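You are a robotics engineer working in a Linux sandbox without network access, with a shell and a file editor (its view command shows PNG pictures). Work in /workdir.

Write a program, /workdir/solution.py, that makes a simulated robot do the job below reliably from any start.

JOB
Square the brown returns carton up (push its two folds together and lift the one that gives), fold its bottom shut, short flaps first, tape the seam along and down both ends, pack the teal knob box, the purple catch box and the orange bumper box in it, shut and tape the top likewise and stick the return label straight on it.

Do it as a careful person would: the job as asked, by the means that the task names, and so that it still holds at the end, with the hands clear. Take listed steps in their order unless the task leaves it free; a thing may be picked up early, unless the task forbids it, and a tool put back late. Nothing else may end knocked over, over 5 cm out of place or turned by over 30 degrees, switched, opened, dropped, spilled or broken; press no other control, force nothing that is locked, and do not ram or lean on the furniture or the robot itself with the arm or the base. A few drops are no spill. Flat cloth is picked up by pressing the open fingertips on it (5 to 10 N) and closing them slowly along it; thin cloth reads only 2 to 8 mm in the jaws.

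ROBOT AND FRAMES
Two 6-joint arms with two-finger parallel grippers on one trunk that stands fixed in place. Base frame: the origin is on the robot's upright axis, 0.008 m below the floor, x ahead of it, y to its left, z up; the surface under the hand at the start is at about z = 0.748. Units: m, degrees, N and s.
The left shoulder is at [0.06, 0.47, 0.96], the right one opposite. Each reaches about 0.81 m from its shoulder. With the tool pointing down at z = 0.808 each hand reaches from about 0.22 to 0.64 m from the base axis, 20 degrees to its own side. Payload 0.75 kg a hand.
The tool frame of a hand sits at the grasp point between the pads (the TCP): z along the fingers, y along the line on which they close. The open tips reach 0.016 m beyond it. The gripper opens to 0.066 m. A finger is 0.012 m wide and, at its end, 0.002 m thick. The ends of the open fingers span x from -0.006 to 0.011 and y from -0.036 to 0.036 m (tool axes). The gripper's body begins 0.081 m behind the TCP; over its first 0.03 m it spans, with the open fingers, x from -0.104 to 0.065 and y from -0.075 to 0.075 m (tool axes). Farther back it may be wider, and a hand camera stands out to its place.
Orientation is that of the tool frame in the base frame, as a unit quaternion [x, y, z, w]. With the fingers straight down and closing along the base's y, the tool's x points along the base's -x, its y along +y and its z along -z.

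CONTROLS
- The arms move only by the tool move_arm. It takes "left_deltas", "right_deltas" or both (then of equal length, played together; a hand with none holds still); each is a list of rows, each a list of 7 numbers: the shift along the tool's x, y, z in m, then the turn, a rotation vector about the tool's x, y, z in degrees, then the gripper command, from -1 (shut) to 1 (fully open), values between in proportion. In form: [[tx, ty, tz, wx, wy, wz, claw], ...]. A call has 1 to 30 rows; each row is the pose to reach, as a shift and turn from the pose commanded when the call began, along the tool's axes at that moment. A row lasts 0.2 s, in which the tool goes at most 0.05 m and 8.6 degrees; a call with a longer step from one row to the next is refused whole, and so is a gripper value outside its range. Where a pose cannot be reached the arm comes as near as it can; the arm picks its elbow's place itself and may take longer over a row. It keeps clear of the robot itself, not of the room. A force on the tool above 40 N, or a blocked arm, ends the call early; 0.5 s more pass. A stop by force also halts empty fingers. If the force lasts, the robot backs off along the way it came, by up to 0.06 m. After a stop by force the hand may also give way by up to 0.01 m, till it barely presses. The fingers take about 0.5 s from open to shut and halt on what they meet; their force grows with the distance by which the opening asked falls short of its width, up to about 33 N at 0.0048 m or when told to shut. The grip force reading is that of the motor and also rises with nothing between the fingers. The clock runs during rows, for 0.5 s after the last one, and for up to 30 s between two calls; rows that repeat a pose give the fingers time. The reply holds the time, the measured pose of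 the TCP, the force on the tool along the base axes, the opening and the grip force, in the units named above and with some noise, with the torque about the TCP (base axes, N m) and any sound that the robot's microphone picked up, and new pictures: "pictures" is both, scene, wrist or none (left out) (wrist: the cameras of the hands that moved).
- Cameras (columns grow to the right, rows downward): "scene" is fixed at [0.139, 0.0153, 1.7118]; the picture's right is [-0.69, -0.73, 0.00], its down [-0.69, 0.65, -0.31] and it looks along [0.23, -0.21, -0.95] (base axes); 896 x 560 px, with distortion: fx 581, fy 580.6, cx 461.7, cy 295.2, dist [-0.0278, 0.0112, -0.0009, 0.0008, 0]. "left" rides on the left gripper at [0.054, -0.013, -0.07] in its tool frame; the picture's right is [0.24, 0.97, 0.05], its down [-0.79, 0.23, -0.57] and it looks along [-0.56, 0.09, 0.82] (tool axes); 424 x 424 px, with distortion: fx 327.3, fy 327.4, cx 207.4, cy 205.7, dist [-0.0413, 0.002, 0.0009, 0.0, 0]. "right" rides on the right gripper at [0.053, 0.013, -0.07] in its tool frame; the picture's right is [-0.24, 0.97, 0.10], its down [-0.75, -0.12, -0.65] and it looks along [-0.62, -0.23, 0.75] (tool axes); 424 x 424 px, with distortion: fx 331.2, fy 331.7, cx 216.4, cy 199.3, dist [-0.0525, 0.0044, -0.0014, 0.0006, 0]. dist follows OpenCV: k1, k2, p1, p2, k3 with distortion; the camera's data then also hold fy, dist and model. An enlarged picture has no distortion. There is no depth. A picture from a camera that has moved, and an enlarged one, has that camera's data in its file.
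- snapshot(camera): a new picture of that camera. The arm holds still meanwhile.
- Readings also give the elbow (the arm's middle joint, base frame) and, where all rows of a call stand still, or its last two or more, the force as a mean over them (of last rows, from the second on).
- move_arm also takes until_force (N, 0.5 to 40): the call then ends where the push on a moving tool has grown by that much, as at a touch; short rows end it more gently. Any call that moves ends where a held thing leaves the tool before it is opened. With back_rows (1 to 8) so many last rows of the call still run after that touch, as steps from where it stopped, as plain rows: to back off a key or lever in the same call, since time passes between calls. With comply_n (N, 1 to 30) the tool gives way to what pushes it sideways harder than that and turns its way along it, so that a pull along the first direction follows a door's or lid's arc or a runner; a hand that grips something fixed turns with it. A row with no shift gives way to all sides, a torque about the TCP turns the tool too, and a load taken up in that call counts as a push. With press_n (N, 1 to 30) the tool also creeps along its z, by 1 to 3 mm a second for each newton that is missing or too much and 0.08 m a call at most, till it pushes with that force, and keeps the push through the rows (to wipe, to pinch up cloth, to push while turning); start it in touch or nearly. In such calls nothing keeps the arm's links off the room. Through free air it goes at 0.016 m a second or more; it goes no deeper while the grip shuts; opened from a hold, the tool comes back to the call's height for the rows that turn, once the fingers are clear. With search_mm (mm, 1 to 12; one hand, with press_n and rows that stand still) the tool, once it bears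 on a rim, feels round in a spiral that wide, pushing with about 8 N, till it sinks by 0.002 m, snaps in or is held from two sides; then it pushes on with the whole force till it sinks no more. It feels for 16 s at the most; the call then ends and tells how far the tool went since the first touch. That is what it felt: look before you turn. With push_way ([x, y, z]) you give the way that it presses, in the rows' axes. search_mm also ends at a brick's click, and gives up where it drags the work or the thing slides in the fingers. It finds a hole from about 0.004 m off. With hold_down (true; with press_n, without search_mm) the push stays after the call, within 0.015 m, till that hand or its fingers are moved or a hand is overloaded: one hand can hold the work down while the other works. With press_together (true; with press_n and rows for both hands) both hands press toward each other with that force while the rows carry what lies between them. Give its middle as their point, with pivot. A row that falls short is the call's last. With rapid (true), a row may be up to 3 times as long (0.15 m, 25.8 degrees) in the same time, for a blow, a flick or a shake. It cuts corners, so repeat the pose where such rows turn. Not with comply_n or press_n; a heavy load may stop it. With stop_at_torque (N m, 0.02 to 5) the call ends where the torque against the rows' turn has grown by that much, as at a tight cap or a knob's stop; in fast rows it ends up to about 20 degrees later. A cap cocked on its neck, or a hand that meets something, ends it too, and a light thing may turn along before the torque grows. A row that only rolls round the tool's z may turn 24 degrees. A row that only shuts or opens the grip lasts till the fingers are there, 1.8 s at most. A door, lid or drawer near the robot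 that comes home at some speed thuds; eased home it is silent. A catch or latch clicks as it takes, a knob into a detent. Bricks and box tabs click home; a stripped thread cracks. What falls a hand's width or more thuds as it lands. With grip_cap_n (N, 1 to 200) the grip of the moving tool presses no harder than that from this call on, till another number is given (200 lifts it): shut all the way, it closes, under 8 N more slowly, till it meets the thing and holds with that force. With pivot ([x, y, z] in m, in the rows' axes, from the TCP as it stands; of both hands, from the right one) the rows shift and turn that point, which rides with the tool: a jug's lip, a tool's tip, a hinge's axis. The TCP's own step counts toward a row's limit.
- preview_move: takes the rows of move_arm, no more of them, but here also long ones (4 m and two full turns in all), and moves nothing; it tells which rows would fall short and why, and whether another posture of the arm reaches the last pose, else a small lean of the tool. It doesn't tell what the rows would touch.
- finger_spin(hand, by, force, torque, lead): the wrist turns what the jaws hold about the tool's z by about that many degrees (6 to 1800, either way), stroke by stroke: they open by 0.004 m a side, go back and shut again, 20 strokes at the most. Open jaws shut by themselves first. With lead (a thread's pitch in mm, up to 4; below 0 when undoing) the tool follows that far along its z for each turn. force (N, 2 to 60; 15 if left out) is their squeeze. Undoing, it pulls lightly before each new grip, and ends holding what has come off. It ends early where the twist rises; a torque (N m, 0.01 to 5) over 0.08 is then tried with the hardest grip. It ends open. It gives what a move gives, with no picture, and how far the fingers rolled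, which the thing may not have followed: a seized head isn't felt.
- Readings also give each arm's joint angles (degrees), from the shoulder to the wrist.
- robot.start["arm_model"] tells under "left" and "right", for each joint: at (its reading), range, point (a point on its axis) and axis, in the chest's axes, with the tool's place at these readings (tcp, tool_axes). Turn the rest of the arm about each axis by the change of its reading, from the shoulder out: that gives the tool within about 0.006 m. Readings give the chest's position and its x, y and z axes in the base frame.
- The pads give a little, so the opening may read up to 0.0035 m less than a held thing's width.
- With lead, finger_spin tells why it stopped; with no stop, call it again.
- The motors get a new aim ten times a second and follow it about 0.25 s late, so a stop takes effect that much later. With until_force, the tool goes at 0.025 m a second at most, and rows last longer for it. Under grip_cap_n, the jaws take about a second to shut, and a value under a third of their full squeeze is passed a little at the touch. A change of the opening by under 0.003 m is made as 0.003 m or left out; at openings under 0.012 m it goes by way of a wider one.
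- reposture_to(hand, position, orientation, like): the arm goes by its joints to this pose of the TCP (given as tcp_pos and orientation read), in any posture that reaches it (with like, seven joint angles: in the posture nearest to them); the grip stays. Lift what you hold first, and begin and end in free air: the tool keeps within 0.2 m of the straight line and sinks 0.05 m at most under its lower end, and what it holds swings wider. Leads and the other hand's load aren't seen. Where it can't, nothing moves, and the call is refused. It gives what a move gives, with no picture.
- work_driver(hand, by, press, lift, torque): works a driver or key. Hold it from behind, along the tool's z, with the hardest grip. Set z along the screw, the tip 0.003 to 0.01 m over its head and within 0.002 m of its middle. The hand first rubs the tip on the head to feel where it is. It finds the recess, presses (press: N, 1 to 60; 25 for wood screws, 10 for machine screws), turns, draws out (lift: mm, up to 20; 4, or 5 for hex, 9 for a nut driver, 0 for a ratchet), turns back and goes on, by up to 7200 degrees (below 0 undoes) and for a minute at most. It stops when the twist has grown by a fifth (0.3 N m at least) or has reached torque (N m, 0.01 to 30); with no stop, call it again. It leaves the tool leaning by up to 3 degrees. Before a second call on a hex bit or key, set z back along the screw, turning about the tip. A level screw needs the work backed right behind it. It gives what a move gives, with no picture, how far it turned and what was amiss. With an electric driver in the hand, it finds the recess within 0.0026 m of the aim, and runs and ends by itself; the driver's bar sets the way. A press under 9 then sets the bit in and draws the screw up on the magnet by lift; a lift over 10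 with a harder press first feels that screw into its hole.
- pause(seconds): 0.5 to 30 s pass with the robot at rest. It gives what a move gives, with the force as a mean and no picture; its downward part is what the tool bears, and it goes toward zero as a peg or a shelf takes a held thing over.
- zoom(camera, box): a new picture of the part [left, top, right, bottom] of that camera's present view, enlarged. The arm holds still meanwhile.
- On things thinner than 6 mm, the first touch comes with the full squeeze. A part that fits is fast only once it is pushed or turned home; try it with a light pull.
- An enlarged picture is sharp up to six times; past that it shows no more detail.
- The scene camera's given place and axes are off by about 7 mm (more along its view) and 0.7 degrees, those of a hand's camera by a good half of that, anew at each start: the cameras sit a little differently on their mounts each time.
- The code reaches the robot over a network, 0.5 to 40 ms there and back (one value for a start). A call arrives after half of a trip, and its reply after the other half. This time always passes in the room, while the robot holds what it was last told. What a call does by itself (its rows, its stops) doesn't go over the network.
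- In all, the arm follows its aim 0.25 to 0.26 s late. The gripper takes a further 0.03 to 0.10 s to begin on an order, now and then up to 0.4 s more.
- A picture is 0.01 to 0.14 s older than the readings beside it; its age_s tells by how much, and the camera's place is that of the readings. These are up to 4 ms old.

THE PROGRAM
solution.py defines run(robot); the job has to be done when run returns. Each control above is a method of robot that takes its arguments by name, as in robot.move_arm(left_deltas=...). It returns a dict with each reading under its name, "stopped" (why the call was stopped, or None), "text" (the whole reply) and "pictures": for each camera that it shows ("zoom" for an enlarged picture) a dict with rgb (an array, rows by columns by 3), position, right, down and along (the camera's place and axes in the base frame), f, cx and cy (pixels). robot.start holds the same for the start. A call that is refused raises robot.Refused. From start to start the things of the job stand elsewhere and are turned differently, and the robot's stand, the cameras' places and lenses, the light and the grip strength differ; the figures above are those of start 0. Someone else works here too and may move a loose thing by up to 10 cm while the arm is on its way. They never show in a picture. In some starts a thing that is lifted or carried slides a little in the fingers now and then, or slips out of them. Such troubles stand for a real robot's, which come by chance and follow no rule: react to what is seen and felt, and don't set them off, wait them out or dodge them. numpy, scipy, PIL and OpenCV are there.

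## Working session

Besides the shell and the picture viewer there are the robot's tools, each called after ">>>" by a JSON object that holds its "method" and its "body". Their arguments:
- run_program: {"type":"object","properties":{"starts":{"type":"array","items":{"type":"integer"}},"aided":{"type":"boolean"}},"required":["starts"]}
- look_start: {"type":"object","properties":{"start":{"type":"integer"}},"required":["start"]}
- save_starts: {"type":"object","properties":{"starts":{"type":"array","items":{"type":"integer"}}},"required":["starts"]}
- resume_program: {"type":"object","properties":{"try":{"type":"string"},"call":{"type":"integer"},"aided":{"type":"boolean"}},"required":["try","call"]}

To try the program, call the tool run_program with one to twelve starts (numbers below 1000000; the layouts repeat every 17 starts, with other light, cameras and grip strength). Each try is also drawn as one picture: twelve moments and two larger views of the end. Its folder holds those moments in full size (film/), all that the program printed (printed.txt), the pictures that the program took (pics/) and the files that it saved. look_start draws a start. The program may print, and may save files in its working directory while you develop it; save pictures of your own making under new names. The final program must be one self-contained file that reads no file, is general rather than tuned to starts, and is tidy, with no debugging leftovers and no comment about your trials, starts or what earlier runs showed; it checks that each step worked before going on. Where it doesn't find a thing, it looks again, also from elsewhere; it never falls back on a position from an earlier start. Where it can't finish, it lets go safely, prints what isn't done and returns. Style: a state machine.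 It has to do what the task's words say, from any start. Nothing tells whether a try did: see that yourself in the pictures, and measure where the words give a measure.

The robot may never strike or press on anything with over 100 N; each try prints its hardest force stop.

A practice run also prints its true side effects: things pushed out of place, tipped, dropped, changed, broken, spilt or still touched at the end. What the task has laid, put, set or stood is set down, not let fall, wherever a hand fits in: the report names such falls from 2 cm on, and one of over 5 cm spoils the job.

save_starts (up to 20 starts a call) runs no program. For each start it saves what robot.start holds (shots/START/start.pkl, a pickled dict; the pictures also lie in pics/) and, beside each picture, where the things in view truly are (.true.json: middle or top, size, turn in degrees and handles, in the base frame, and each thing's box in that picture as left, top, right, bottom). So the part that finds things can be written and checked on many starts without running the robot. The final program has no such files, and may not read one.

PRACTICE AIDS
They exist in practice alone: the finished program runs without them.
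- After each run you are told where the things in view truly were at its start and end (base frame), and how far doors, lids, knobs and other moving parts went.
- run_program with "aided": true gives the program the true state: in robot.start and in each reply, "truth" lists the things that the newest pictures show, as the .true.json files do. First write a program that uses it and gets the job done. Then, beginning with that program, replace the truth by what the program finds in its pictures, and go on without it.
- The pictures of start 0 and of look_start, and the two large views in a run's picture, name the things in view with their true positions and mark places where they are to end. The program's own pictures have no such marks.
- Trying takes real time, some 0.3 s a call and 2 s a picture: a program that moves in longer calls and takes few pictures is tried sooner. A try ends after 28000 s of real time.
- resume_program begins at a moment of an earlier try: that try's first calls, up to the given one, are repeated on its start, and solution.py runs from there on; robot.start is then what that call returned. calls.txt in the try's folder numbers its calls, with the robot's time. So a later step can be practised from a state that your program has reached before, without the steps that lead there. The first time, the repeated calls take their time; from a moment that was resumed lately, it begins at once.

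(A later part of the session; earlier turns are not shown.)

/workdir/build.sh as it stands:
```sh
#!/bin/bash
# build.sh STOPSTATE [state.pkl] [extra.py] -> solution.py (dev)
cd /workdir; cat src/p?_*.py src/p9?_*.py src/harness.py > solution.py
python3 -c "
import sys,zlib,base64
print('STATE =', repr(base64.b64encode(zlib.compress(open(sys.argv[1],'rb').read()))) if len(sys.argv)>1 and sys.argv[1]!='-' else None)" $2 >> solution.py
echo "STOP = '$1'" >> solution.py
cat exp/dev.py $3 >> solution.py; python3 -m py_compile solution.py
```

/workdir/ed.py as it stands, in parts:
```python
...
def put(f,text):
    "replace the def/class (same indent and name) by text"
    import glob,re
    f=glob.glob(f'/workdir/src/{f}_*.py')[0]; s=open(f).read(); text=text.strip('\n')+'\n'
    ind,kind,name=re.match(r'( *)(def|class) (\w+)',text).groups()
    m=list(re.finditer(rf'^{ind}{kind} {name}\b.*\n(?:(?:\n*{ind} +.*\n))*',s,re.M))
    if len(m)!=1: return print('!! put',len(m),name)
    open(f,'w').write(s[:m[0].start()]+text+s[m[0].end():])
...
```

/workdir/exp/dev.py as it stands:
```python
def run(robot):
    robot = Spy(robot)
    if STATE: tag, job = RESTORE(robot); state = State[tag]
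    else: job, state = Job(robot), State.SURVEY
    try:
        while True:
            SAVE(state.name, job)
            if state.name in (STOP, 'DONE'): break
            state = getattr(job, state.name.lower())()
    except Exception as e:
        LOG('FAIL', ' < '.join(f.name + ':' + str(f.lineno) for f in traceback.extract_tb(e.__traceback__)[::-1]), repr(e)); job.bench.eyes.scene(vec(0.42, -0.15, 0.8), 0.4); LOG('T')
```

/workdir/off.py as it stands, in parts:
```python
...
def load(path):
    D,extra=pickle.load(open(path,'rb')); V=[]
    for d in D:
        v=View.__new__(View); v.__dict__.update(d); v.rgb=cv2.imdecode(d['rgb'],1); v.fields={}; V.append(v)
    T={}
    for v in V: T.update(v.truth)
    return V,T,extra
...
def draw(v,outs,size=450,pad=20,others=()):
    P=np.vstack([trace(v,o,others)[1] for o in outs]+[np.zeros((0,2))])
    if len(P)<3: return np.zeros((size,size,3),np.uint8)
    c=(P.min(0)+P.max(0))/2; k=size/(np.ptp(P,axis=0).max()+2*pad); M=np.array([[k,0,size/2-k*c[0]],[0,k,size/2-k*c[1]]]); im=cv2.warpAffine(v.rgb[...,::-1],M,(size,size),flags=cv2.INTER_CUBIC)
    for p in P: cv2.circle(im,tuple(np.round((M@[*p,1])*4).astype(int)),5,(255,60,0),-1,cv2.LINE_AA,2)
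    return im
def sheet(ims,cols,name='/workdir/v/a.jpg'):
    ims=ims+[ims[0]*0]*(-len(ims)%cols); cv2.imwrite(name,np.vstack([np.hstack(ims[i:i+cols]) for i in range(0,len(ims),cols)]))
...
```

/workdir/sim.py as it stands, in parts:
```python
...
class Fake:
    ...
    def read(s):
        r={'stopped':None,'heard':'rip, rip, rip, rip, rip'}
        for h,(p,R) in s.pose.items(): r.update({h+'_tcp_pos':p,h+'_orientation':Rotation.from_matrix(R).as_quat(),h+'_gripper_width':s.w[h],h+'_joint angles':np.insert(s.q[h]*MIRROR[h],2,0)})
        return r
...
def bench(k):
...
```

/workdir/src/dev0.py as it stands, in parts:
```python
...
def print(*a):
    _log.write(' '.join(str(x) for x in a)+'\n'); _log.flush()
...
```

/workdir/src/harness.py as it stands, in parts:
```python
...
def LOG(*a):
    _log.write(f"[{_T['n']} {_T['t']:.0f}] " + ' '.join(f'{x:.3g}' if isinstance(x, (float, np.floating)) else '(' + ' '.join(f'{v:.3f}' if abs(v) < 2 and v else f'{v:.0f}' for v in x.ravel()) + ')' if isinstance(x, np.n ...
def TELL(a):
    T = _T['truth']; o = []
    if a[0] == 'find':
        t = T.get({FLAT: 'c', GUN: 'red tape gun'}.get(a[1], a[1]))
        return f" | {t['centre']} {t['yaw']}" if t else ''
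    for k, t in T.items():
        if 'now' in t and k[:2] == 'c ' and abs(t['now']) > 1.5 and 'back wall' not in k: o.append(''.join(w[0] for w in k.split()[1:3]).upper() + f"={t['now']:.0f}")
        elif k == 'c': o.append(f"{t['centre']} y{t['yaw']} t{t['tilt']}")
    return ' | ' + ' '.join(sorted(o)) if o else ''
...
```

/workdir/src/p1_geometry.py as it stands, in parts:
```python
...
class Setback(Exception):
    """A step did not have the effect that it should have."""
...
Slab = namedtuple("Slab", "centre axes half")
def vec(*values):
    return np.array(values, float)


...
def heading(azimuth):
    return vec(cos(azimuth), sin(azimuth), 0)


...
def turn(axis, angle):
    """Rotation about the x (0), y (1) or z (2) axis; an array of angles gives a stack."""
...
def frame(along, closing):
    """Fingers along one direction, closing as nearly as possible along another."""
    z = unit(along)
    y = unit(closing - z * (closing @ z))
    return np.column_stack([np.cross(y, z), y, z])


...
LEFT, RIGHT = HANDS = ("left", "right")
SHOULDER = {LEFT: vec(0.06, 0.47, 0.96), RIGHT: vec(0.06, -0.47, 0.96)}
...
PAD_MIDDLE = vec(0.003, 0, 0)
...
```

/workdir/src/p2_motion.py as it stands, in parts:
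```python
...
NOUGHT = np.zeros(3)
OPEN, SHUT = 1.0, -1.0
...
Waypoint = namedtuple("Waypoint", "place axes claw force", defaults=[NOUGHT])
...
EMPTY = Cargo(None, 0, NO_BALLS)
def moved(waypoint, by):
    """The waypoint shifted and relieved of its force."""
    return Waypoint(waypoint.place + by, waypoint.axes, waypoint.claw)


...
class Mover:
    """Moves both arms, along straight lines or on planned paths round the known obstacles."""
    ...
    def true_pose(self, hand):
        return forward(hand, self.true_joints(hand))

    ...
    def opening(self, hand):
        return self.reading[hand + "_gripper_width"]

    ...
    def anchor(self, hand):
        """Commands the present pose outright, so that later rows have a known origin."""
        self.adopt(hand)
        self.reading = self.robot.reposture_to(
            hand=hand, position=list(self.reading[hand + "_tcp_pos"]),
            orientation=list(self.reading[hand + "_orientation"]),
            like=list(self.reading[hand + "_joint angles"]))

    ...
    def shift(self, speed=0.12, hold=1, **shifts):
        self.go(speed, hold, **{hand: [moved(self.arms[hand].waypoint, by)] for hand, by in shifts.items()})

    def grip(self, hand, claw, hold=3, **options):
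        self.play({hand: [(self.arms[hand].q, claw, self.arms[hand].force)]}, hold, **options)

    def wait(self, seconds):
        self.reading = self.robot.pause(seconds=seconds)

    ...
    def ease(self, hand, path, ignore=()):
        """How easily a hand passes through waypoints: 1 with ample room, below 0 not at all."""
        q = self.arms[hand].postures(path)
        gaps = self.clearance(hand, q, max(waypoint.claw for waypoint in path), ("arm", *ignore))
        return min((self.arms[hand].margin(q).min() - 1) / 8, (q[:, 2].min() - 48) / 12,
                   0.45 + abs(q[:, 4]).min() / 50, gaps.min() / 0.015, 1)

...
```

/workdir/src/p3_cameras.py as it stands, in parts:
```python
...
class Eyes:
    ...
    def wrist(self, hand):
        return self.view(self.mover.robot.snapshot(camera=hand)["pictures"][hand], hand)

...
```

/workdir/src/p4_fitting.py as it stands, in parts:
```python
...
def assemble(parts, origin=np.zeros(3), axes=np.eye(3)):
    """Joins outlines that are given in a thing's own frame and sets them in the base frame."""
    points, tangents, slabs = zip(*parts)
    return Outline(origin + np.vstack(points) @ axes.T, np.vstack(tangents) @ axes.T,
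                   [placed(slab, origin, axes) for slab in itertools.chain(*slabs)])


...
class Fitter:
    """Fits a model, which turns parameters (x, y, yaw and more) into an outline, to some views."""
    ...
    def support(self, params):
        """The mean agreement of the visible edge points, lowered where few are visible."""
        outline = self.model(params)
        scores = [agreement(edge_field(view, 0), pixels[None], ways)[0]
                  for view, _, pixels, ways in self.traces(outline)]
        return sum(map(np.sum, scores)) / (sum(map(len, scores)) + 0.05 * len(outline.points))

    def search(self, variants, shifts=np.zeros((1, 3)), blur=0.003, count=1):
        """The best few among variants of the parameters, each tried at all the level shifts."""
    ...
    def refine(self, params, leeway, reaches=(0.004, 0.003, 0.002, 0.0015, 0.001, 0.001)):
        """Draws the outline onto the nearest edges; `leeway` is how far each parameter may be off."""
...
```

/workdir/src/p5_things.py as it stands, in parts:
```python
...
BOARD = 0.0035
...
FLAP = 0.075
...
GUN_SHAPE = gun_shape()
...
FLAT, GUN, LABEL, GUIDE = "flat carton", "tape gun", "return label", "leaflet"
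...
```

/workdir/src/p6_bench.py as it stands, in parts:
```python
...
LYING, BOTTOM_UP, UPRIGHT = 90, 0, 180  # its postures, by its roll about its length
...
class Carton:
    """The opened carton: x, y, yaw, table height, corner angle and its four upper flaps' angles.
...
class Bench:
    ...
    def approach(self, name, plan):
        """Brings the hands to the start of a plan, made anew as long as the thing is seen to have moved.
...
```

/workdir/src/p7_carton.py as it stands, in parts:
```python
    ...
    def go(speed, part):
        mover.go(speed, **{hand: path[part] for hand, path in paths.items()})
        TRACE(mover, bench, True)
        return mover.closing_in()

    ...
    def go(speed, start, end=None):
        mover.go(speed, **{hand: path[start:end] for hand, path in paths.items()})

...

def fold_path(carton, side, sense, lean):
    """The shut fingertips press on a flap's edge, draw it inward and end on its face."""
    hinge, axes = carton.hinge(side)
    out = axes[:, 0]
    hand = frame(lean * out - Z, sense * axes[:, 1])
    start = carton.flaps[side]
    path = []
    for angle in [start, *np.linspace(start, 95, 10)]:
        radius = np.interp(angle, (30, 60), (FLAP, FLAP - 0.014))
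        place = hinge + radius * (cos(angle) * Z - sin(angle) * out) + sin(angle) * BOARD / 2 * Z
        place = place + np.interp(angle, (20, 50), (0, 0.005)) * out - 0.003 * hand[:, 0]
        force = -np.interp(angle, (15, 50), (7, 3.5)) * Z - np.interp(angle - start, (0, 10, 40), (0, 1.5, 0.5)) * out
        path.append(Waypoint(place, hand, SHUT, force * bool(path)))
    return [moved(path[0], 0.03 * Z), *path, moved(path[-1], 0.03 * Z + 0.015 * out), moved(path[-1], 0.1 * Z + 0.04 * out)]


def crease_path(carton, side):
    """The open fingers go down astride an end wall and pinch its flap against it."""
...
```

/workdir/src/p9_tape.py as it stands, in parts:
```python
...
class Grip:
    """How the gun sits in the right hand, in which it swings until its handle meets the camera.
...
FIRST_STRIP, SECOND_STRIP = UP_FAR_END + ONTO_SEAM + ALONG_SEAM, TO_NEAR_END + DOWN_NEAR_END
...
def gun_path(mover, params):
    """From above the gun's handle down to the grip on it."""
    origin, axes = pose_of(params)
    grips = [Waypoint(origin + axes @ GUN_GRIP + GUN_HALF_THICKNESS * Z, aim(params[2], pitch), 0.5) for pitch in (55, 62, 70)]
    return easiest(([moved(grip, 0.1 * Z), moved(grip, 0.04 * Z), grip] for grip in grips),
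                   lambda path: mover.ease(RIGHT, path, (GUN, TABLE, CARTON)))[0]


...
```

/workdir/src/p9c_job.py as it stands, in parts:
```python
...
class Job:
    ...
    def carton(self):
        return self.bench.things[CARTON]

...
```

```bash
cd /workdir && cat > _e.py <<'EOF'
from ed import *
put('p7','''
def fold_path(carton, side, sense, lean):
    """The shut fingertips press on a flap's edge, draw it inward along its arc and let it rise again."""
    hinge, axes = carton.hinge(side)
    out = axes[:, 0]
    hand = frame(lean * out - Z, sense * axes[:, 1])
    start = min(carton.flaps[side], 60)

    def on_edge(angle):
        edge = hinge + axes @ turn(1, -angle) @ vec(BOARD / 2, 0, FLAP - np.interp(angle, (40, 90), (0, 0.003)))
        force = -np.interp(angle, (15, 60), (8, 3.5)) * Z - np.interp(angle - start, (0, 10, 35), (0, 2, 0)) * out
        return Waypoint(edge - hand @ PAD_MIDDLE, hand, SHUT, force)

    path = [on_edge(angle) for angle in np.linspace(start, 95, 10)]
    return [moved(path[0], 0.03 * Z), moved(path[0], NOUGHT), *path,
            *(moved(on_edge(angle), up * Z) for angle, up in ((70, 0), (50, 0.002), (45, 0.045)))]
''')
EOF
python3 _e.py; ./build.sh TURN_OVER runs/067_start0/state_076.pkl
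```

```text
(no output)
```

>>> {"method": "resume_program", "body": {"try": "067_start0", "call": 76, "aided": true}}

```text
start 0: the program ran to its end; ended at 358 s after 104 calls; force stops 0; side effects: none; picture: runs/068_start0/film.png
truly, at the start (base frame, m): brown returns carton middle [0.357, -0.201, 0.75], turned -76.0 degrees; teal knob box middle [0.276, 0.021, 0.766], turned 25.0 degrees; brown returns carton inside top [0.313, -0.212, 0.826], turned -76.0 degrees; purple catch box middle [0.389, 0.064, 0.765], turned 85.0 degrees; orange bumper box middle [0.256, 0.129, 0.763], turned 48.0 degrees; return label middle [0.53, 0.081, 0.823], turned -108.0 degrees; door panel middle [0.395, 0.228, 0.763], turned 4.0 degrees; door panel middle [0.26, 0.218, 0.763], turned 4.0 degrees; label feeder middle [0.554, 0.073, 0.785], turned -108.0 degrees; brown returns carton front bottom flap middle [0.27, -0.223, 0.75], turned to 0.0 degrees (shut 90.0, open 0.0); brown returns carton left bottom flap middle [0.266, -0.188, 0.756], turned to 0.0 degrees (shut 90.0, open 0.0); brown returns carton left wall middle [0.348, -0.167, 0.756], turned to 2.0 degrees (shut 90.0, open 0.0); brown returns carton back wall middle [0.393, -0.346, 0.759], turned to 178.0 degrees (shut 90.0, open 0.0); brown returns carton back bottom flap middle [0.307, -0.368, 0.759], turned to 0.0 degrees (shut 90.0, open 0.0); brown returns carton left top flap middle [0.43, -0.146, 0.756], turned to 0.0 degrees (shut 90.0, open 0.0); brown returns carton front top flap middle [0.443, -0.179, 0.75], turned to 0.0 degrees (shut 90.0, open 0.0)
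truly, at the end (base frame, m): brown returns carton middle [0.292, -0.271, 0.874], turned -38.0 degrees; teal knob box middle [0.276, 0.021, 0.766], turned 25.0 degrees; brown returns carton inside top [0.339, -0.21, 0.919], turned -38.0 degrees; purple catch box middle [0.389, 0.064, 0.765], turned 85.0 degrees; orange bumper box middle [0.256, 0.129, 0.763], turned 48.0 degrees; return label middle [0.53, 0.081, 0.823], turned -108.0 degrees; brown returns carton back bottom flap middle [0.372, -0.177, 0.948], turned to 53.0 degrees (shut 90.0, open 0.0); brown returns carton back wall middle [0.391, -0.153, 0.874], turned to 92.6 degrees (shut 90.0, open 0.0); red tape gun middle [0.547, -0.56, 0.777], turned 22.0 degrees; brown returns carton left bottom flap middle [0.282, -0.168, 0.921], turned to 90.5 degrees (shut 90.0, open 0.0); brown returns carton front bottom flap middle [0.311, -0.247, 0.948], turned to 53.0 degrees (shut 90.0, open 0.0); brown returns carton right bottom flap middle [0.401, -0.256, 0.921], turned to 90.5 degrees (shut 90.0, open 0.0); brown returns carton left wall middle [0.253, -0.144, 0.874], turned to 87.4 degrees (shut 90.0, open 0.0); brown returns carton right wall middle [0.43, -0.281, 0.874], turned to 87.4 degrees (shut 90.0, open 0.0); brown returns carton left top flap middle [0.253, -0.144, 0.789], turned to 0.0 degrees (shut 90.0, open 0.0); label feeder middle [0.554, 0.073, 0.785], turned -108.0 degrees
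truly, parts that move: brown returns carton front bottom flap turns from 90 (shut) to 0 (open) degrees: 0 at the start, 0 to 90.4 on the way, 53 at the end; brown returns carton left bottom flap turns from 90 (shut) to 0 (open) degrees: 0 at the start, 0 to 135 on the way, 90.5 at the end; brown returns carton left wall turns from 90 (shut) to 0 (open) degrees: 2 at the start, 2 to 93.7 on the way, 87.4 at the end; brown returns carton back wall turns from 90 (shut) to 0 (open) degrees: 178 at the start, 86.3 to 178 on the way, 92.6 at the end; brown returns carton back bottom flap turns from 90 (shut) to 0 (open) degrees: 0 at the start, -5.2 to 90.4 on the way, 53 at the end; brown returns carton left top flap turns from 90 (shut) to 0 (open) degrees: 0 at the start, 0 to 0 on the way, 0 at the end; brown returns carton front top flap turns from 90 (shut) to 0 (open) degrees: 0 at the start, -2.1 to 2.3 on the way, 0.3 at the end; brown returns carton right bottom flap turns from 90 (shut) to 0 (open) degrees: 0 at the start, 0 to 135.4 on the way, 90.5 at the end
```

```bash
cd /workdir && sed -i "s/ and 'back wall' not in k:/ and 'back wall' not in k and 'right wall' not in k:/" src/harness.py; W=170 ./L | sed 's/ RW=[0-9]*//'
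```

```text
## runs/068_start0
[76 154] ==== STATE FOLD_SHORT
[79 160] carton (0.343 -0.180 -37 0.749 90 0.422 3 -1.292 0.452) 0.312 0.304 | LW=89 [0.296, -0.24, 0.874] y-37.0 t90
[81 163] T [1,1,0] [0,1,-1] | LW=89 [0.297, -0.239, 0.874] y-37.0 t90
[83 165] T [1,1,0] [0,-2,1] | FT=2 LW=90 RB=28 [0.296, -0.241, 0.874] y-37.0 t90
[85 169] T [1,1,0] [-3,-1,-2] | FT=2 LW=90 RB=95 [0.3, -0.245, 0.874] y-37.0 t90
[87 172] T [1,1,0] [0,-1,0] | LW=90 RB=48 [0.299, -0.243, 0.874] y-37.0 t90
[90 176] carton (0.345 -0.183 -37 0.749 90 48 2 -0.489 -0.096) 0.322 0.322 | LW=90 RB=48 [0.299, -0.243, 0.874] y-37.0 t90
[95 192] carton (0.349 -0.185 -38 0.749 87 92 4 1.429 -2) 0.306 0.308 | LW=88 RB=91 [0.3, -0.243, 0.874] y-38.0 t90
[97 196] T [1,1,0] [0,0,-1] | LW=88 RB=91 [0.3, -0.242, 0.874] y-38.0 t90
[99 198] T [1,1,0] [-2,0,2] | LB=29 LW=88 RB=91 [0.3, -0.244, 0.874] y-38.0 t90
[101 201] T [1,1,0] [0,-2,-3] | LB=96 LW=87 RB=90 [0.296, -0.24, 0.874] y-38.0 t90
[103 204] T [1,1,0] [1,1,2] | LB=49 LW=88 RB=90 [0.296, -0.241, 0.874] y-38.0 t90
[106 208] carton (0.346 -0.183 -39 0.749 87 92 1.626 51 -0.212) 0.309 0.309 | LB=49 LW=88 RB=90 [0.296, -0.241, 0.874] y-38.0 t90
[111 220] carton (0.342 -0.176 -36 0.749 89 92 2 90 -0.564) 0.35 0.349 | LB=91 LW=90 RB=90 [0.297, -0.237, 0.874] y-36.0 t90
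[111 220] ==== STATE FOLD_LONG
[114 223] carton (0.341 -0.176 -36 0.749 90 92 1.836 88 -0.347) 0.386 0.385 | LB=91 LW=90 RB=90 [0.297, -0.237, 0.874] y-36.0 t90
[116 227] T [1,1,0] [2,-2,0] | BB=2 LB=91 LW=90 RB=90 [0.297, -0.237, 0.874] y-36.0 t90
[118 229] T [1,1,0] [0,-1,6] | BB=21 BT=-2 LB=91 LW=91 RB=90 [0.289, -0.248, 0.874] y-37.0 t90
[120 232] T [1,1,0] [1,1,4] | BB=90 BT=10 FT=-2 LB=91 LW=91 RB=91 [0.3, -0.233, 0.874] y-37.0 t90
[122 235] T [1,1,0] [0,1,-1] | BB=47 LB=91 LW=91 RB=90 [0.294, -0.24, 0.874] y-37.0 t90
[125 237] carton (0.339 -0.179 -37 0.749 90 94 48 92 0.696) 0.327 0.33 | BB=47 LB=91 LW=91 RB=90 [0.294, -0.24, 0.874] y-37.0 t90
[127 241] T [1,1,0] [2,0,-1] | BB=47 LB=91 LW=91 RB=90 [0.294, -0.24, 0.874] y-37.0 t90
[129 243] T [1,1,0] [1,0,1] | BB=47 BT=3 FB=30 FT=-2 LB=91 LW=91 RB=90 [0.295, -0.239, 0.874] y-37.0 t90
[131 246] T [1,1,0] [2,1,5] | BB=47 BT=5 FB=90 LB=91 LW=91 RB=91 [0.295, -0.238, 0.874] y-37.0 t90
[133 250] T [1,1,0] [0,-1,0] | BB=47 BT=2 FB=46 LB=91 LW=90 RB=90 [0.294, -0.239, 0.874] y-36.0 t90
[136 250] carton (0.339 -0.178 -37 0.749 90 96 48 92 48) 0.342 0.341 | BB=47 BT=2 FB=46 LB=91 LW=90 RB=90 [0.294, -0.239, 0.874] y-36.0 t90
[136 250] ==== STATE TAKE_GUN
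[139 256] find tape gun (0.533 -0.561 21 0.749 1.000) 0.465 | [0.535, -0.559, 0.777] 21.0
[142 264] ==== STATE TAPE
[146 273] grip (-0.008 -0.002 1.980 34) 0.0246
[149 276] carton (0.337 -0.176 -36 0.749 90 93 48 92 47) 0.297 0.298 | BB=47 BT=2 FB=46 LB=91 LW=90 RB=90 [0.294, -0.239, 0.874] y-36.0 t90
[151 281] carton (0.340 -0.175 -35 0.749 90 92 3 92 90) 0.242 0.243 | BB=90 BT=3 FB=90 LB=91 LW=90 RB=90 [0.295, -0.237, 0.874] y-36.0 t90
[153 286] T [-3,2,0] [2,0,2] | BB=90 BT=2 FB=90 LB=91 LW=90 RB=90 [0.294, -0.237, 0.874] y-37.0 t90
[155 292] T [-3,2,0] [-1,1,-12] | BB=90 BT=2 FB=90 LB=91 LW=90 RB=90 [0.294, -0.237, 0.874] y-37.0 t90
[155 292] far 0 onto 0
[159 302] T [5,4,1] [13,-11,2] | BB=66 BT=-5 FB=53 LB=91 LW=90 RB=90 [0.284, -0.245, 0.874] y-37.0 t90
[159 302] along 0
[164 318] grip (-0.018 0.005 -6 26) 0.326
[167 326] T [-4,7,-30] [-1,-2,0] | BB=53 FB=53 LB=90 LW=89 RB=90 [0.277, -0.256, 0.874] y-35.0 t90
[170 336] T [-4,7,-30] [0,1,1] | BB=53 FB=53 LB=90 LW=87 RB=90 [0.292, -0.27, 0.874] y-38.0 t90
[170 336] to near 0 near 0
[173 340] carton (0.277 -0.180 -30 0.749 90 91 -0.900 92 12) 0.199 0.215 | BB=53 FB=53 LB=90 LW=87 RB=90 [0.292, -0.271, 0.874] y-38.0 t90
[173 340] ==== STATE RETURN_GUN
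[180 358] find tape gun (0.545 -0.562 23 0.749 1.000) 0.48 | [0.547, -0.56, 0.777] 22.0
[180 358] ==== STATE TURN_OVER
```

```bash
cd /workdir && ./P 068_start0 3 500 145 153 155 163 167 170
```

```text
(no output)
```

View /workdir/v/a.jpg

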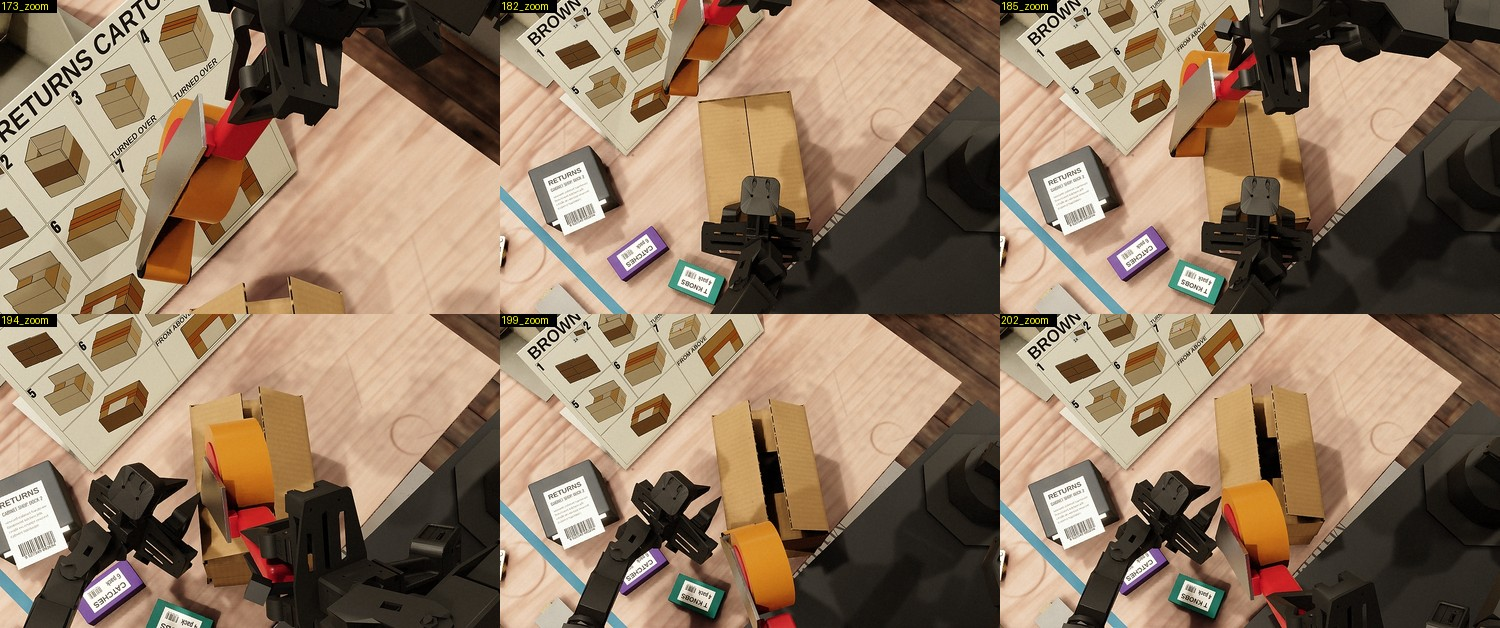

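```bash
cd /workdir && cat src/p4_fitting.py; grep -n "^GUN\|^ROLLER" -A1 src/p5_things.py | grep -v "^--" | head -40; cat off.py
```

```text
# ---------------------------------------------------------------- fitting outlines to pictures

# Points along a thing's edges, the edges' directions there, and the slabs that may hide them.
Outline = namedtuple("Outline", "points tangents slabs")


@functools.cache
def cube_edges(counts):
    rows = [(np.roll(((2 * i + 1) / count - 1, a, b), axis), np.roll(X, axis))
            for axis, count in enumerate(counts) for i in range(count) for a in (-1, 1) for b in (-1, 1)]
    return tuple(map(np.array, zip(*rows)))


def slab_outline(slab, counts):
    """A slab's edges, with `counts` points on each one that runs along its three axes."""
    points, tangents = cube_edges(counts)
    return Outline(slab.centre + points * slab.half @ slab.axes.T, tangents @ slab.axes.T, [slab])


def line_outline(start, end, count):
    points = start + np.outer((np.arange(count) + 0.5) / count, end - start)
    return Outline(points, np.tile(unit(end - start), (count, 1)), [])


def sheet_outline(slab, counts):
    """The four edges of a thin slab's upper face."""
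    corners = [slab.centre + slab.axes @ (slab.half * (a, b, 1)) for a, b in ((1, 1), (-1, 1), (-1, -1), (1, -1))]
    return assemble([line_outline(corners[i - 1], corners[i], counts[1 - i % 2]) for i in range(4)] + [solid(slab)])


def solid(slab):
    return Outline(np.zeros((0, 3)), np.zeros((0, 3)), [slab])


def ring_outline(centre, radius, count):
    spokes = turn(2, np.arange(count) * 360 / count)
    return Outline(centre + radius * spokes[..., 0], spokes[..., 1], [])


def placed(slab, origin, axes):
    return Slab(origin + axes @ slab.centre, axes @ slab.axes, slab.half)


def assemble(parts, origin=np.zeros(3), axes=np.eye(3)):
    """Joins outlines that are given in a thing's own frame and sets them in the base frame."""
    points, tangents, slabs = zip(*parts)
    return Outline(origin + np.vstack(points) @ axes.T, np.vstack(tangents) @ axes.T,
                   [placed(slab, origin, axes) for slab in itertools.chain(*slabs)])


def edge_field(view, blur):
    """For each pixel, how clearly an edge runs through it, as a vector at twice its angle."""
    blur = round(blur)
    if blur and blur not in view.fields:
        view.fields[blur] = cv2.GaussianBlur(edge_field(view, 0), None, blur)
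    elif blur not in view.fields:
        tone = cv2.GaussianBlur(np.log(view.rgb.astype(np.float32) + 25), None, 0.8)
        tone = tone @ np.float32([(0.33, 1.1, -0.8), (0.34, 0, 1.6), (0.33, -1.1, -0.8)])
        tone[..., 1:] = cv2.GaussianBlur(tone[..., 1:], None, 0.8)
        dx, dy = (cv2.Sobel(tone, -1, *order, scale=1 / 8) for order in ((1, 0), (0, 1)))
        xx, yy, xy = (cv2.GaussianBlur(v.sum(2), None, 0.5) for v in (dx * dx, dy * dy, dx * dy))
        around = cv2.dilate(xx + yy, np.ones((5, 5))) + 4 * np.quantile(xx + yy, 0.4) + 2e-4
        view.fields[0] = np.dstack([yy - xx, -2 * xy]) / around[..., None].astype(np.float32)
    return view.fields[blur]


def trace(view, outline, others):
    """The part of an outline that a view shows: which points, their pixels and their directions there."""
    seen = view.sees(outline.points, [*outline.slabs, *others])
    pixels = view.project(outline.points[seen])
    return seen, pixels, unit(view.project(outline.points[seen] + 0.001 * outline.tangents[seen]) - pixels + 1e-9)


def agreement(field, pixels, ways):
    """How well the edges at pixels (tries by points) run along the points' directions."""
    values = cv2.remap(field, pixels.astype(np.float32), None, cv2.INTER_LINEAR)
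    return values[..., 0] * (ways[:, 0] ** 2 - ways[:, 1] ** 2) + values[..., 1] * 2 * ways[:, 0] * ways[:, 1]


def pixels_per_metre(view, outline):
    return view.focal[0] / np.linalg.norm(outline.points.mean(0) - view.place)


class Fitter:
    """Fits a model, which turns parameters (x, y, yaw and more) into an outline, to some views."""

    def __init__(self, model, views, others=()):
        self.model, self.views, self.others = model, views, others

    def traces(self, outline):
        traces = [(view, *trace(view, outline, self.others)) for view in self.views]
        return [t for t in traces if t[1].sum() > 3]

    def support(self, params):
        """The mean agreement of the visible edge points, lowered where few are visible."""
        outline = self.model(params)
        scores = [agreement(edge_field(view, 0), pixels[None], ways)[0]
                  for view, _, pixels, ways in self.traces(outline)]
        return sum(map(np.sum, scores)) / (sum(map(len, scores)) + 0.05 * len(outline.points))

    def search(self, variants, shifts=np.zeros((1, 3)), blur=0.003, count=1):
        """The best few among variants of the parameters, each tried at all the level shifts."""
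        scores = np.zeros((len(variants), len(shifts)))
        for score, params in zip(scores, variants):
            outline = self.model(params)
            for view, seen, _, ways in self.traces(outline):
                scale = pixels_per_metre(view, outline)
                thin = slice(None, None, 1 + len(ways) * len(shifts) // 100000)
                pixels = view.project(outline.points[seen][thin] + shifts[:, None])
                score += agreement(edge_field(view, blur * scale), pixels, ways[thin]).mean(1) * len(ways) * scale ** 0.5
        best = []
        for flat in np.argsort(-scores, axis=None)[:3000]:
            variant, shift = divmod(flat, len(shifts))
            params = np.r_[variants[variant][:2] + shifts[shift, :2], variants[variant][2:]]
            if all(np.linalg.norm((params - other)[:3] / (0.015, 0.015, 10)) > 1 for other in best):
                best.append(params)
                if len(best) == count:
                    break
        return best

    def refine(self, params, leeway, reaches=(0.004, 0.003, 0.002, 0.0015, 0.001, 0.001)):
        """Draws the outline onto the nearest edges; `leeway` is how far each parameter may be off."""
        free = np.diag(leeway)[leeway > 0]
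        change = np.zeros(len(free))
        for reach in reaches:
            outline = self.model(params + change @ free)
            nudged = np.array([self.model(params + change @ free + 0.01 * step).points for step in free])
            stiffness, pull = np.eye(len(free)), -change
            for view, seen, pixels, ways in self.traces(outline):
                normals = ways[:, ::-1] * (-1, 1)
                width = max(reach * pixels_per_metre(view, outline), 1.2)
                offsets = np.linspace(-2.5, 2.5, 31)[:, None]
                profile = agreement(edge_field(view, 0), pixels + width * offsets[..., None] * normals, ways)
                weights = np.maximum(profile, 0) ** 3 * np.exp(-offsets ** 2 / 2)
                total = weights.sum(0) + 1e-6
                clarity = weights.max(0) / (weights.max(0) + 0.05) / 3
                rates = ((view.project(nudged[:, seen]) - pixels) * normals).sum(2) / (0.01 * width)
                stiffness += rates * clarity @ rates.T
                pull = pull + rates * clarity @ (1.4 * (weights * offsets).sum(0) / total)
            change += np.linalg.solve(stiffness, pull)
        return params + change @ free

    def locate(self, guesses, leeway, radius, turns=(0,), step=0.004, count=1):
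        """The best fit within a radius of some guesses, tried at the given changes of yaw."""
        span = math.ceil(radius / step) * step
        shifts = level_grid((-span, -span), (span + 1e-6,) * 2, 0, step).reshape(-1, 3)
        variants = [guess + by * np.eye(len(guess))[2] for guess in guesses for by in turns]
        return max((self.refine(start, leeway) for start in self.search(variants, shifts, 0.4 * step, count)),
                   key=self.support)


14:GUN_HALF_THICKNESS = 0.029
15:GUN_HANDLE = Slab(vec(-0.093, -0.017, 0), np.eye(3), vec(0.06, 0.011, 0.015))
16:GUN_ROLL, GUN_ROLLER = vec(0.036, 0.009, 0), vec(0.141, -0.051, 0)
17-ROLL_RADIUS, ROLLER_RADIUS = 0.054, 0.012
56:GUN_SHAPE = gun_shape()
57-
import glob,pickle,types,os,sys,time
for _f in sorted(glob.glob('/workdir/src/p[0-9]*.py')): exec(compile(open(_f).read(),_f,'exec'))
np.set_printoptions(precision=3,suppress=True,linewidth=200)
def LOG(*a): pass
def load(path):
    D,extra=pickle.load(open(path,'rb')); V=[]
    for d in D:
        v=View.__new__(View); v.__dict__.update(d); v.rgb=cv2.imdecode(d['rgb'],1); v.fields={}; V.append(v)
    T={}
    for v in V: T.update(v.truth)
    return V,T,extra
def fake(V):
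    m=Mover(types.SimpleNamespace(start=None))
    for a in m.arms.values(): a.q=np.zeros(6)
    e=Eyes.__new__(Eyes); e.mover=m; e.mount=np.zeros(6); e.overview=V[-1]; return m,e
def true_table(T):
    o=[T[k]['centre'][2]-d for k,d in(('c',.00175),('c back wall',.0108),('return label',.0751)) if k in T]+[T[k]['foot_top_z'][0] for k in T if 'box' in k]
    return np.mean(o)
def draw(v,outs,size=450,pad=20,others=()):
    P=np.vstack([trace(v,o,others)[1] for o in outs]+[np.zeros((0,2))])
    if len(P)<3: return np.zeros((size,size,3),np.uint8)
    c=(P.min(0)+P.max(0))/2; k=size/(np.ptp(P,axis=0).max()+2*pad); M=np.array([[k,0,size/2-k*c[0]],[0,k,size/2-k*c[1]]]); im=cv2.warpAffine(v.rgb[...,::-1],M,(size,size),flags=cv2.INTER_CUBIC)
    for p in P: cv2.circle(im,tuple(np.round((M@[*p,1])*4).astype(int)),5,(255,60,0),-1,cv2.LINE_AA,2)
    return im
def sheet(ims,cols,name='/workdir/v/a.jpg'):
    ims=ims+[ims[0]*0]*(-len(ims)%cols); cv2.imwrite(name,np.vstack([np.hstack(ims[i:i+cols]) for i in range(0,len(ims),cols)]))
def best_views(V,o,n): return sorted(V,key=lambda v:-v.sees(o.points).mean()**2*pixels_per_metre(v,o))[:n]
def SPOT(*a): pass
```

```bash
cd /workdir && cat > /tmp/t.py <<'EOF'
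exec(open('/workdir/off.py').read())
ims=[]
for f in sys.argv[1:]:
    V,T,E=load(f); place,axes=E['pose']; O=[Slab(*s) for s in E['others']]
    model=lambda p: assemble([GUN_SHAPE], place + axes @ Grip(p).origin, axes @ Grip(p).axes)
    F=Fitter(model,V,O); t=T.get('red tape gun'); print(t and {k:t[k] for k in t if k not in('name','box')}, place, axes[:,2], axes[:,0])
    best=max((F.refine(F.search([vec(s,0,p,q) for s in (-.016,-.008,0,.008) for p in range(-16,17,4) for q in range(a,a+20,2)])[0],vec(.006,.002,3,4)) for a in (-20,0,20,40,60)),key=F.support)
    print(best,F.support(best), place+axes@Grip(best).origin); ims+=[draw(v,[model(best)],400,60,O) for v in V]
sheet(ims,4)
EOF
python3 /tmp/t.py runs/068_start0/look_*grip.pkl
```

```text
{'centre': [0.533, -0.276, 1.038], 'size': [0.307, 0.125, 0.058], 'yaw': 53.0, 'tilt': 117, 'foot_top_z': [0.888, 1.189], 'handles': [[0.493, -0.3, 1.122]]} [ 0.505 -0.286  1.108] [ 0.274  0.348 -0.896] [0.538 0.717 0.443]
[-0.015  0.001  1.055 -0.146] 0.22998772411317958 [ 0.535 -0.278  1.03 ]
{'centre': [0.278, -0.115, 1.119], 'size': [0.307, 0.125, 0.058], 'yaw': -23.0, 'tilt': 96, 'foot_top_z': [0.958, 1.281], 'handles': [[0.214, -0.084, 1.182]]} [ 0.234 -0.08   1.169] [ 0.706  0.037 -0.707] [0.3   0.889 0.346]
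[-0.026  0.003 -8.513 24.934] 0.29996677125510285 [ 0.278 -0.122  1.098]
```

View /workdir/v/a.jpg

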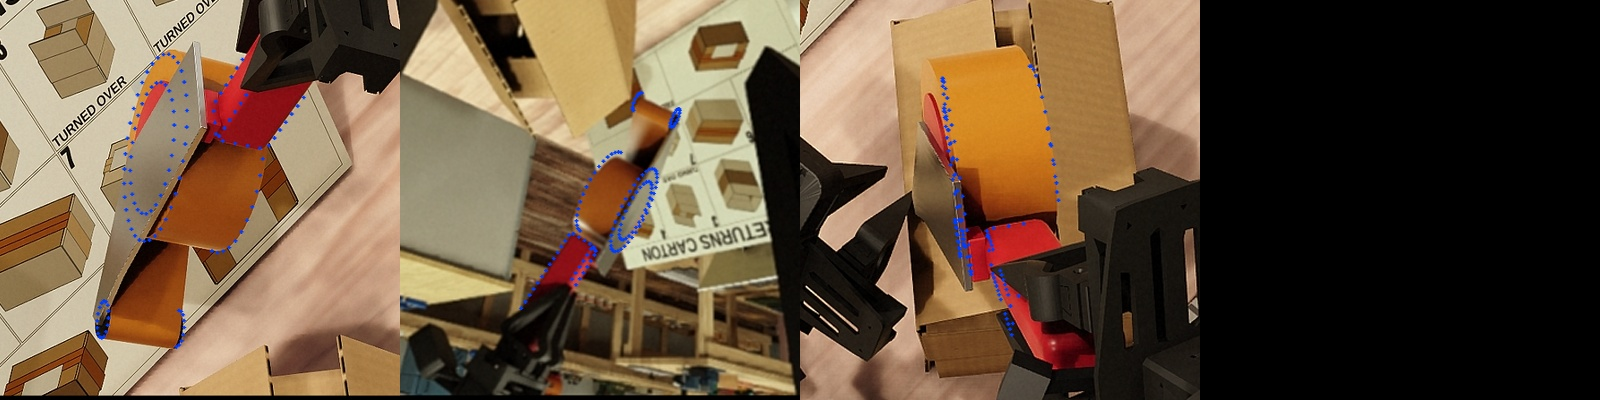

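```bash
cd /workdir && cat > /tmp/t2.py <<'EOF'
exec(open('/workdir/sim.py').read())
m=Mover(Fake()); [m.anchor(h) for h in HANDS]
for post in (BOTTOM_UP,UPRIGHT):
  for piv in (26,35,42,50):
    g=Grip(vec(0.016*(piv>26),0,0,piv)); m.arms[RIGHT].cargo=g.cargo; o=[]
    for r in np.arange(0.38,0.59,0.025):
        E={d:min(m.ease(RIGHT,g.path(Carton(post,vec(*(SHOULDER[RIGHT]+r*heading(40))[:2],40-d,0.748,90,0,0,0,0)),s)) for s in (FIRST_STRIP,SECOND_STRIP)) for d in range(50,116,3)}
        ok=[d for d in E if E[d]>0.2]; o.append(f'{r:.3f}:{ok[0]}-{ok[-1]}' if ok else '')
    print(post,piv,*o)
EOF
python3 /tmp/t2.py
cat > exp/g1.py <<'EOF'
def take_gun(bench):
    global GUN_GRIP
    mover = bench.mover
    def tell(tag):
        place, axes = mover.true_pose(RIGHT); bench.eyes.wrist(RIGHT); t = _T['truth'].get('red tape gun')
        if not t: return LOG(tag, 'unseen')
        h, c = (vec(*t['handles'][0]) - place) @ axes, (vec(*t['centre']) - place) @ axes
        LOG(tag, 'handle', h, 'centre', c, 'pivot', math.degrees(math.atan2(-(c - h)[0], (c - h)[2])), 'tilt', t['tilt'], 'handpitch', math.degrees(math.asin(-axes[2, 2])), mover.opening(RIGHT))
    for x, z in ((-0.058, -0.014), (-0.05, -0.014), (-0.042, -0.014), (-0.05, -0.004), (-0.042, -0.004)):
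        GUN_GRIP = vec(x, -0.017, z)
        mover.go(0.07, 2, **bench.approach(GUN, lambda: {RIGHT: gun_path(mover, bench.things[GUN].params)}))
        mover.grip(RIGHT, SHUT, 4, grip_cap_n=200); w = mover.arms[RIGHT].waypoint; tell(f'{x} {z} shut')
        mover.arms[RIGHT].cargo = Grip().cargo
        mover.go(0.08, right=[moved(w, 0.12 * Z)]); tell('up')
        mover.go(0.2, 0, right=[moved(w, 0.16 * Z), moved(w, 0.12 * Z)] * 3); mover.wait(5); tell('shaken')
        mover.go(0.08, right=[w]); mover.arms[RIGHT].cargo = EMPTY; mover.grip(RIGHT, 0.5); mover.shift(right=0.1 * Z)
    raise Setback('x')
EOF
./build.sh TURN_OVER runs/068_start0/state_136.pkl exp/g1.py
```

```text
0 26 0.380:62-83 0.405:68-83 0.430:74-80      
0 35 0.380:50-83 0.405:56-83 0.430:62-83 0.455:68-83 0.480:74-83 0.505:80-80   
0 42 0.380:50-86 0.405:50-86 0.430:56-86 0.455:62-83 0.480:68-83 0.505:74-83 0.530:80-83  
0 50 0.380:50-86 0.405:50-86 0.430:50-86 0.455:56-86 0.480:62-86 0.505:68-86 0.530:74-86 0.555:77-86 
180 26 0.380:65-83 0.405:53-83 0.430:59-83 0.455:68-83 0.480:74-80    
180 35 0.380:65-86 0.405:50-86 0.430:50-86 0.455:59-83 0.480:65-83 0.505:71-83 0.530:77-83  
180 42 0.380:65-86 0.405:50-86 0.430:50-86 0.455:53-86 0.480:59-86 0.505:65-86 0.530:71-86 0.555:77-83 
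180 50 0.380:65-89 0.405:50-86 0.430:50-86 0.455:50-86 0.480:53-86 0.505:59-86 0.530:65-86 0.555:71-86 0.580:77-86
```

>>> {"method": "resume_program", "body": {"try": "068_start0", "call": 136, "aided": true}}

```text
start 0: the program ran to its end; ended at 366 s after 71 calls; force stops 0; side effects: none; picture: runs/069_start0/film.png
truly, at the start (base frame, m): brown returns carton middle [0.357, -0.201, 0.75], turned -76.0 degrees; teal knob box middle [0.276, 0.021, 0.766], turned 25.0 degrees; brown returns carton inside top [0.313, -0.212, 0.826], turned -76.0 degrees; purple catch box middle [0.389, 0.064, 0.765], turned 85.0 degrees; orange bumper box middle [0.256, 0.129, 0.763], turned 48.0 degrees; return label middle [0.53, 0.081, 0.823], turned -108.0 degrees; door panel middle [0.395, 0.228, 0.763], turned 4.0 degrees; door panel middle [0.26, 0.218, 0.763], turned 4.0 degrees; label feeder middle [0.554, 0.073, 0.785], turned -108.0 degrees; brown returns carton front bottom flap middle [0.27, -0.223, 0.75], turned to 0.0 degrees (shut 90.0, open 0.0); brown returns carton left bottom flap middle [0.266, -0.188, 0.756], turned to 0.0 degrees (shut 90.0, open 0.0); brown returns carton left wall middle [0.348, -0.167, 0.756], turned to 2.0 degrees (shut 90.0, open 0.0); brown returns carton back wall middle [0.393, -0.346, 0.759], turned to 178.0 degrees (shut 90.0, open 0.0); brown returns carton back bottom flap middle [0.307, -0.368, 0.759], turned to 0.0 degrees (shut 90.0, open 0.0); brown returns carton left top flap middle [0.43, -0.146, 0.756], turned to 0.0 degrees (shut 90.0, open 0.0); brown returns carton front top flap middle [0.443, -0.179, 0.75], turned to 0.0 degrees (shut 90.0, open 0.0)
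truly, at the end (base frame, m): brown returns carton middle [0.294, -0.239, 0.874], turned -36.0 degrees; teal knob box middle [0.276, 0.021, 0.766], turned 25.0 degrees; brown returns carton inside top [0.339, -0.177, 0.919], turned -36.0 degrees; purple catch box middle [0.389, 0.064, 0.765], turned 85.0 degrees; orange bumper box middle [0.256, 0.129, 0.763], turned 48.0 degrees; return label middle [0.53, 0.081, 0.823], turned -108.0 degrees; red tape gun middle [0.543, -0.548, 0.777], turned 22.0 degrees; brown returns carton right wall middle [0.429, -0.243, 0.874], turned to 90.2 degrees (shut 90.0, open 0.0); brown returns carton right top flap middle [0.429, -0.243, 0.789], turned to -0.0 degrees (shut 90.0, open 0.0); brown returns carton left bottom flap middle [0.28, -0.132, 0.921], turned to 90.6 degrees (shut 90.0, open 0.0); brown returns carton right bottom flap middle [0.398, -0.22, 0.921], turned to 90.5 degrees (shut 90.0, open 0.0); brown returns carton left wall middle [0.249, -0.11, 0.874], turned to 90.2 degrees (shut 90.0, open 0.0); brown returns carton back bottom flap middle [0.368, -0.137, 0.951], turned to 46.7 degrees (shut 90.0, open 0.0); carton leaflet middle [0.675, -0.238, 0.88], turned -84.0 degrees; brown returns carton front bottom flap middle [0.31, -0.216, 0.951], turned to 46.2 degrees (shut 90.0, open 0.0); brown returns carton back wall middle [0.384, -0.114, 0.874], turned to 89.8 degrees (shut 90.0, open 0.0)
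truly, parts that move: brown returns carton front bottom flap turns from 90 (shut) to 0 (open) degrees: 0 at the start, 0 to 90.4 on the way, 46.2 at the end; brown returns carton left bottom flap turns from 90 (shut) to 0 (open) degrees: 0 at the start, 0 to 135 on the way, 90.6 at the end; brown returns carton left wall turns from 90 (shut) to 0 (open) degrees: 2 at the start, 2 to 90.9 on the way, 90.2 at the end; brown returns carton back wall turns from 90 (shut) to 0 (open) degrees: 178 at the start, 89.1 to 178 on the way, 89.8 at the end; brown returns carton back bottom flap turns from 90 (shut) to 0 (open) degrees: 0 at the start, 0 to 90.4 on the way, 46.7 at the end; brown returns carton left top flap turns from 90 (shut) to 0 (open) degrees: 0 at the start, 0 to 0 on the way, 0 at the end; brown returns carton front top flap turns from 90 (shut) to 0 (open) degrees: 0 at the start, -2.1 to 2.3 on the way, 0.8 at the end; brown returns carton right bottom flap turns from 90 (shut) to 0 (open) degrees: 0 at the start, 0 to 135.4 on the way, 90.5 at the end
```

```bash
cd /workdir && W=170 ./L | cut -d']' -f2-
```

```text
## runs/069_start0
 ==== STATE TAKE_GUN
 find tape gun (0.533 -0.561 21 0.749 1.000) 0.453 | [0.535, -0.559, 0.777] 21.0
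 -0.058 -0.014 shut handle (0.015 0.002 -0.030) centre (-0.062 0.019 0.023) pivot 55.3 tilt 0 handpitch 55.4 0.0216
 up handle (0.002 0.001 -0.034) centre (-0.044 0.020 0.047) pivot 29.9 tilt 25 handpitch 55.3 0.0216
 shaken handle (0.003 0.002 -0.034) centre (-0.044 0.019 0.048) pivot 30.1 tilt 25 handpitch 55.1 0.0216
 find tape gun (0.537 -0.558 21 0.749 1.000) 0.473 | [0.539, -0.557, 0.777] 21.0
 -0.05 -0.014 shut handle (0.023 0.003 -0.034) centre (-0.054 0.018 0.018) pivot 55.4 tilt 0 handpitch 55.5 0.0216
 up handle (0.021 0.001 -0.036) centre (-0.052 0.019 0.023) pivot 51 tilt 4 handpitch 55.3 0.0216
 shaken handle (0.021 0.002 -0.037) centre (-0.052 0.019 0.023) pivot 50.8 tilt 4 handpitch 55 0.0216
 find tape gun (0.539 -0.554 21 0.749 1.000) 0.465 | [0.541, -0.552, 0.777] 21.0
 -0.042 -0.014 shut handle (0.030 0.002 -0.040) centre (-0.047 0.019 0.014) pivot 55.4 tilt 0 handpitch 55.4 0.0216
 up handle (0.027 0.002 -0.041) centre (-0.045 0.019 0.018) pivot 50.9 tilt 4 handpitch 55.2 0.0216
 shaken handle (0.028 0.002 -0.041) centre (-0.045 0.019 0.017) pivot 51.3 tilt 4 handpitch 54.9 0.0216
 find tape gun (0.538 -0.551 22 0.749 1.000) 0.467 | [0.54, -0.549, 0.777] 22.0
 -0.05 -0.004 shut handle (0.028 0.002 -0.028) centre (-0.049 0.019 0.026) pivot 55.3 tilt 0 handpitch 55.4 0.0216
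 up handle (0.024 0.002 -0.031) centre (-0.043 0.019 0.034) pivot 45.9 tilt 9 handpitch 55.2 0.0216
 shaken handle (0.024 0.002 -0.031) centre (-0.044 0.019 0.034) pivot 46.3 tilt 9 handpitch 54.8 0.0216
 find tape gun (0.541 -0.551 22 0.749 1.000) 0.478 | [0.543, -0.549, 0.777] 22.0
 -0.042 -0.004 shut handle (0.037 0.003 -0.032) centre (-0.040 0.019 0.022) pivot 55.1 tilt 0 handpitch 55.1 0.0216
 up handle (0.031 0.001 -0.038) centre (-0.034 0.019 0.029) pivot 44.2 tilt 11 handpitch 55.4 0.0216
 shaken handle (0.032 0.001 -0.037) centre (-0.034 0.019 0.029) pivot 44.9 tilt 10 handpitch 54.7 0.0216
 FAIL take_gun:2195 < take_gun:2056 < run:2176 Setback('x')
 T | BB=47 FB=46 LB=91 LW=90 RB=90 [0.294, -0.239, 0.874] y-36.0 t90
```

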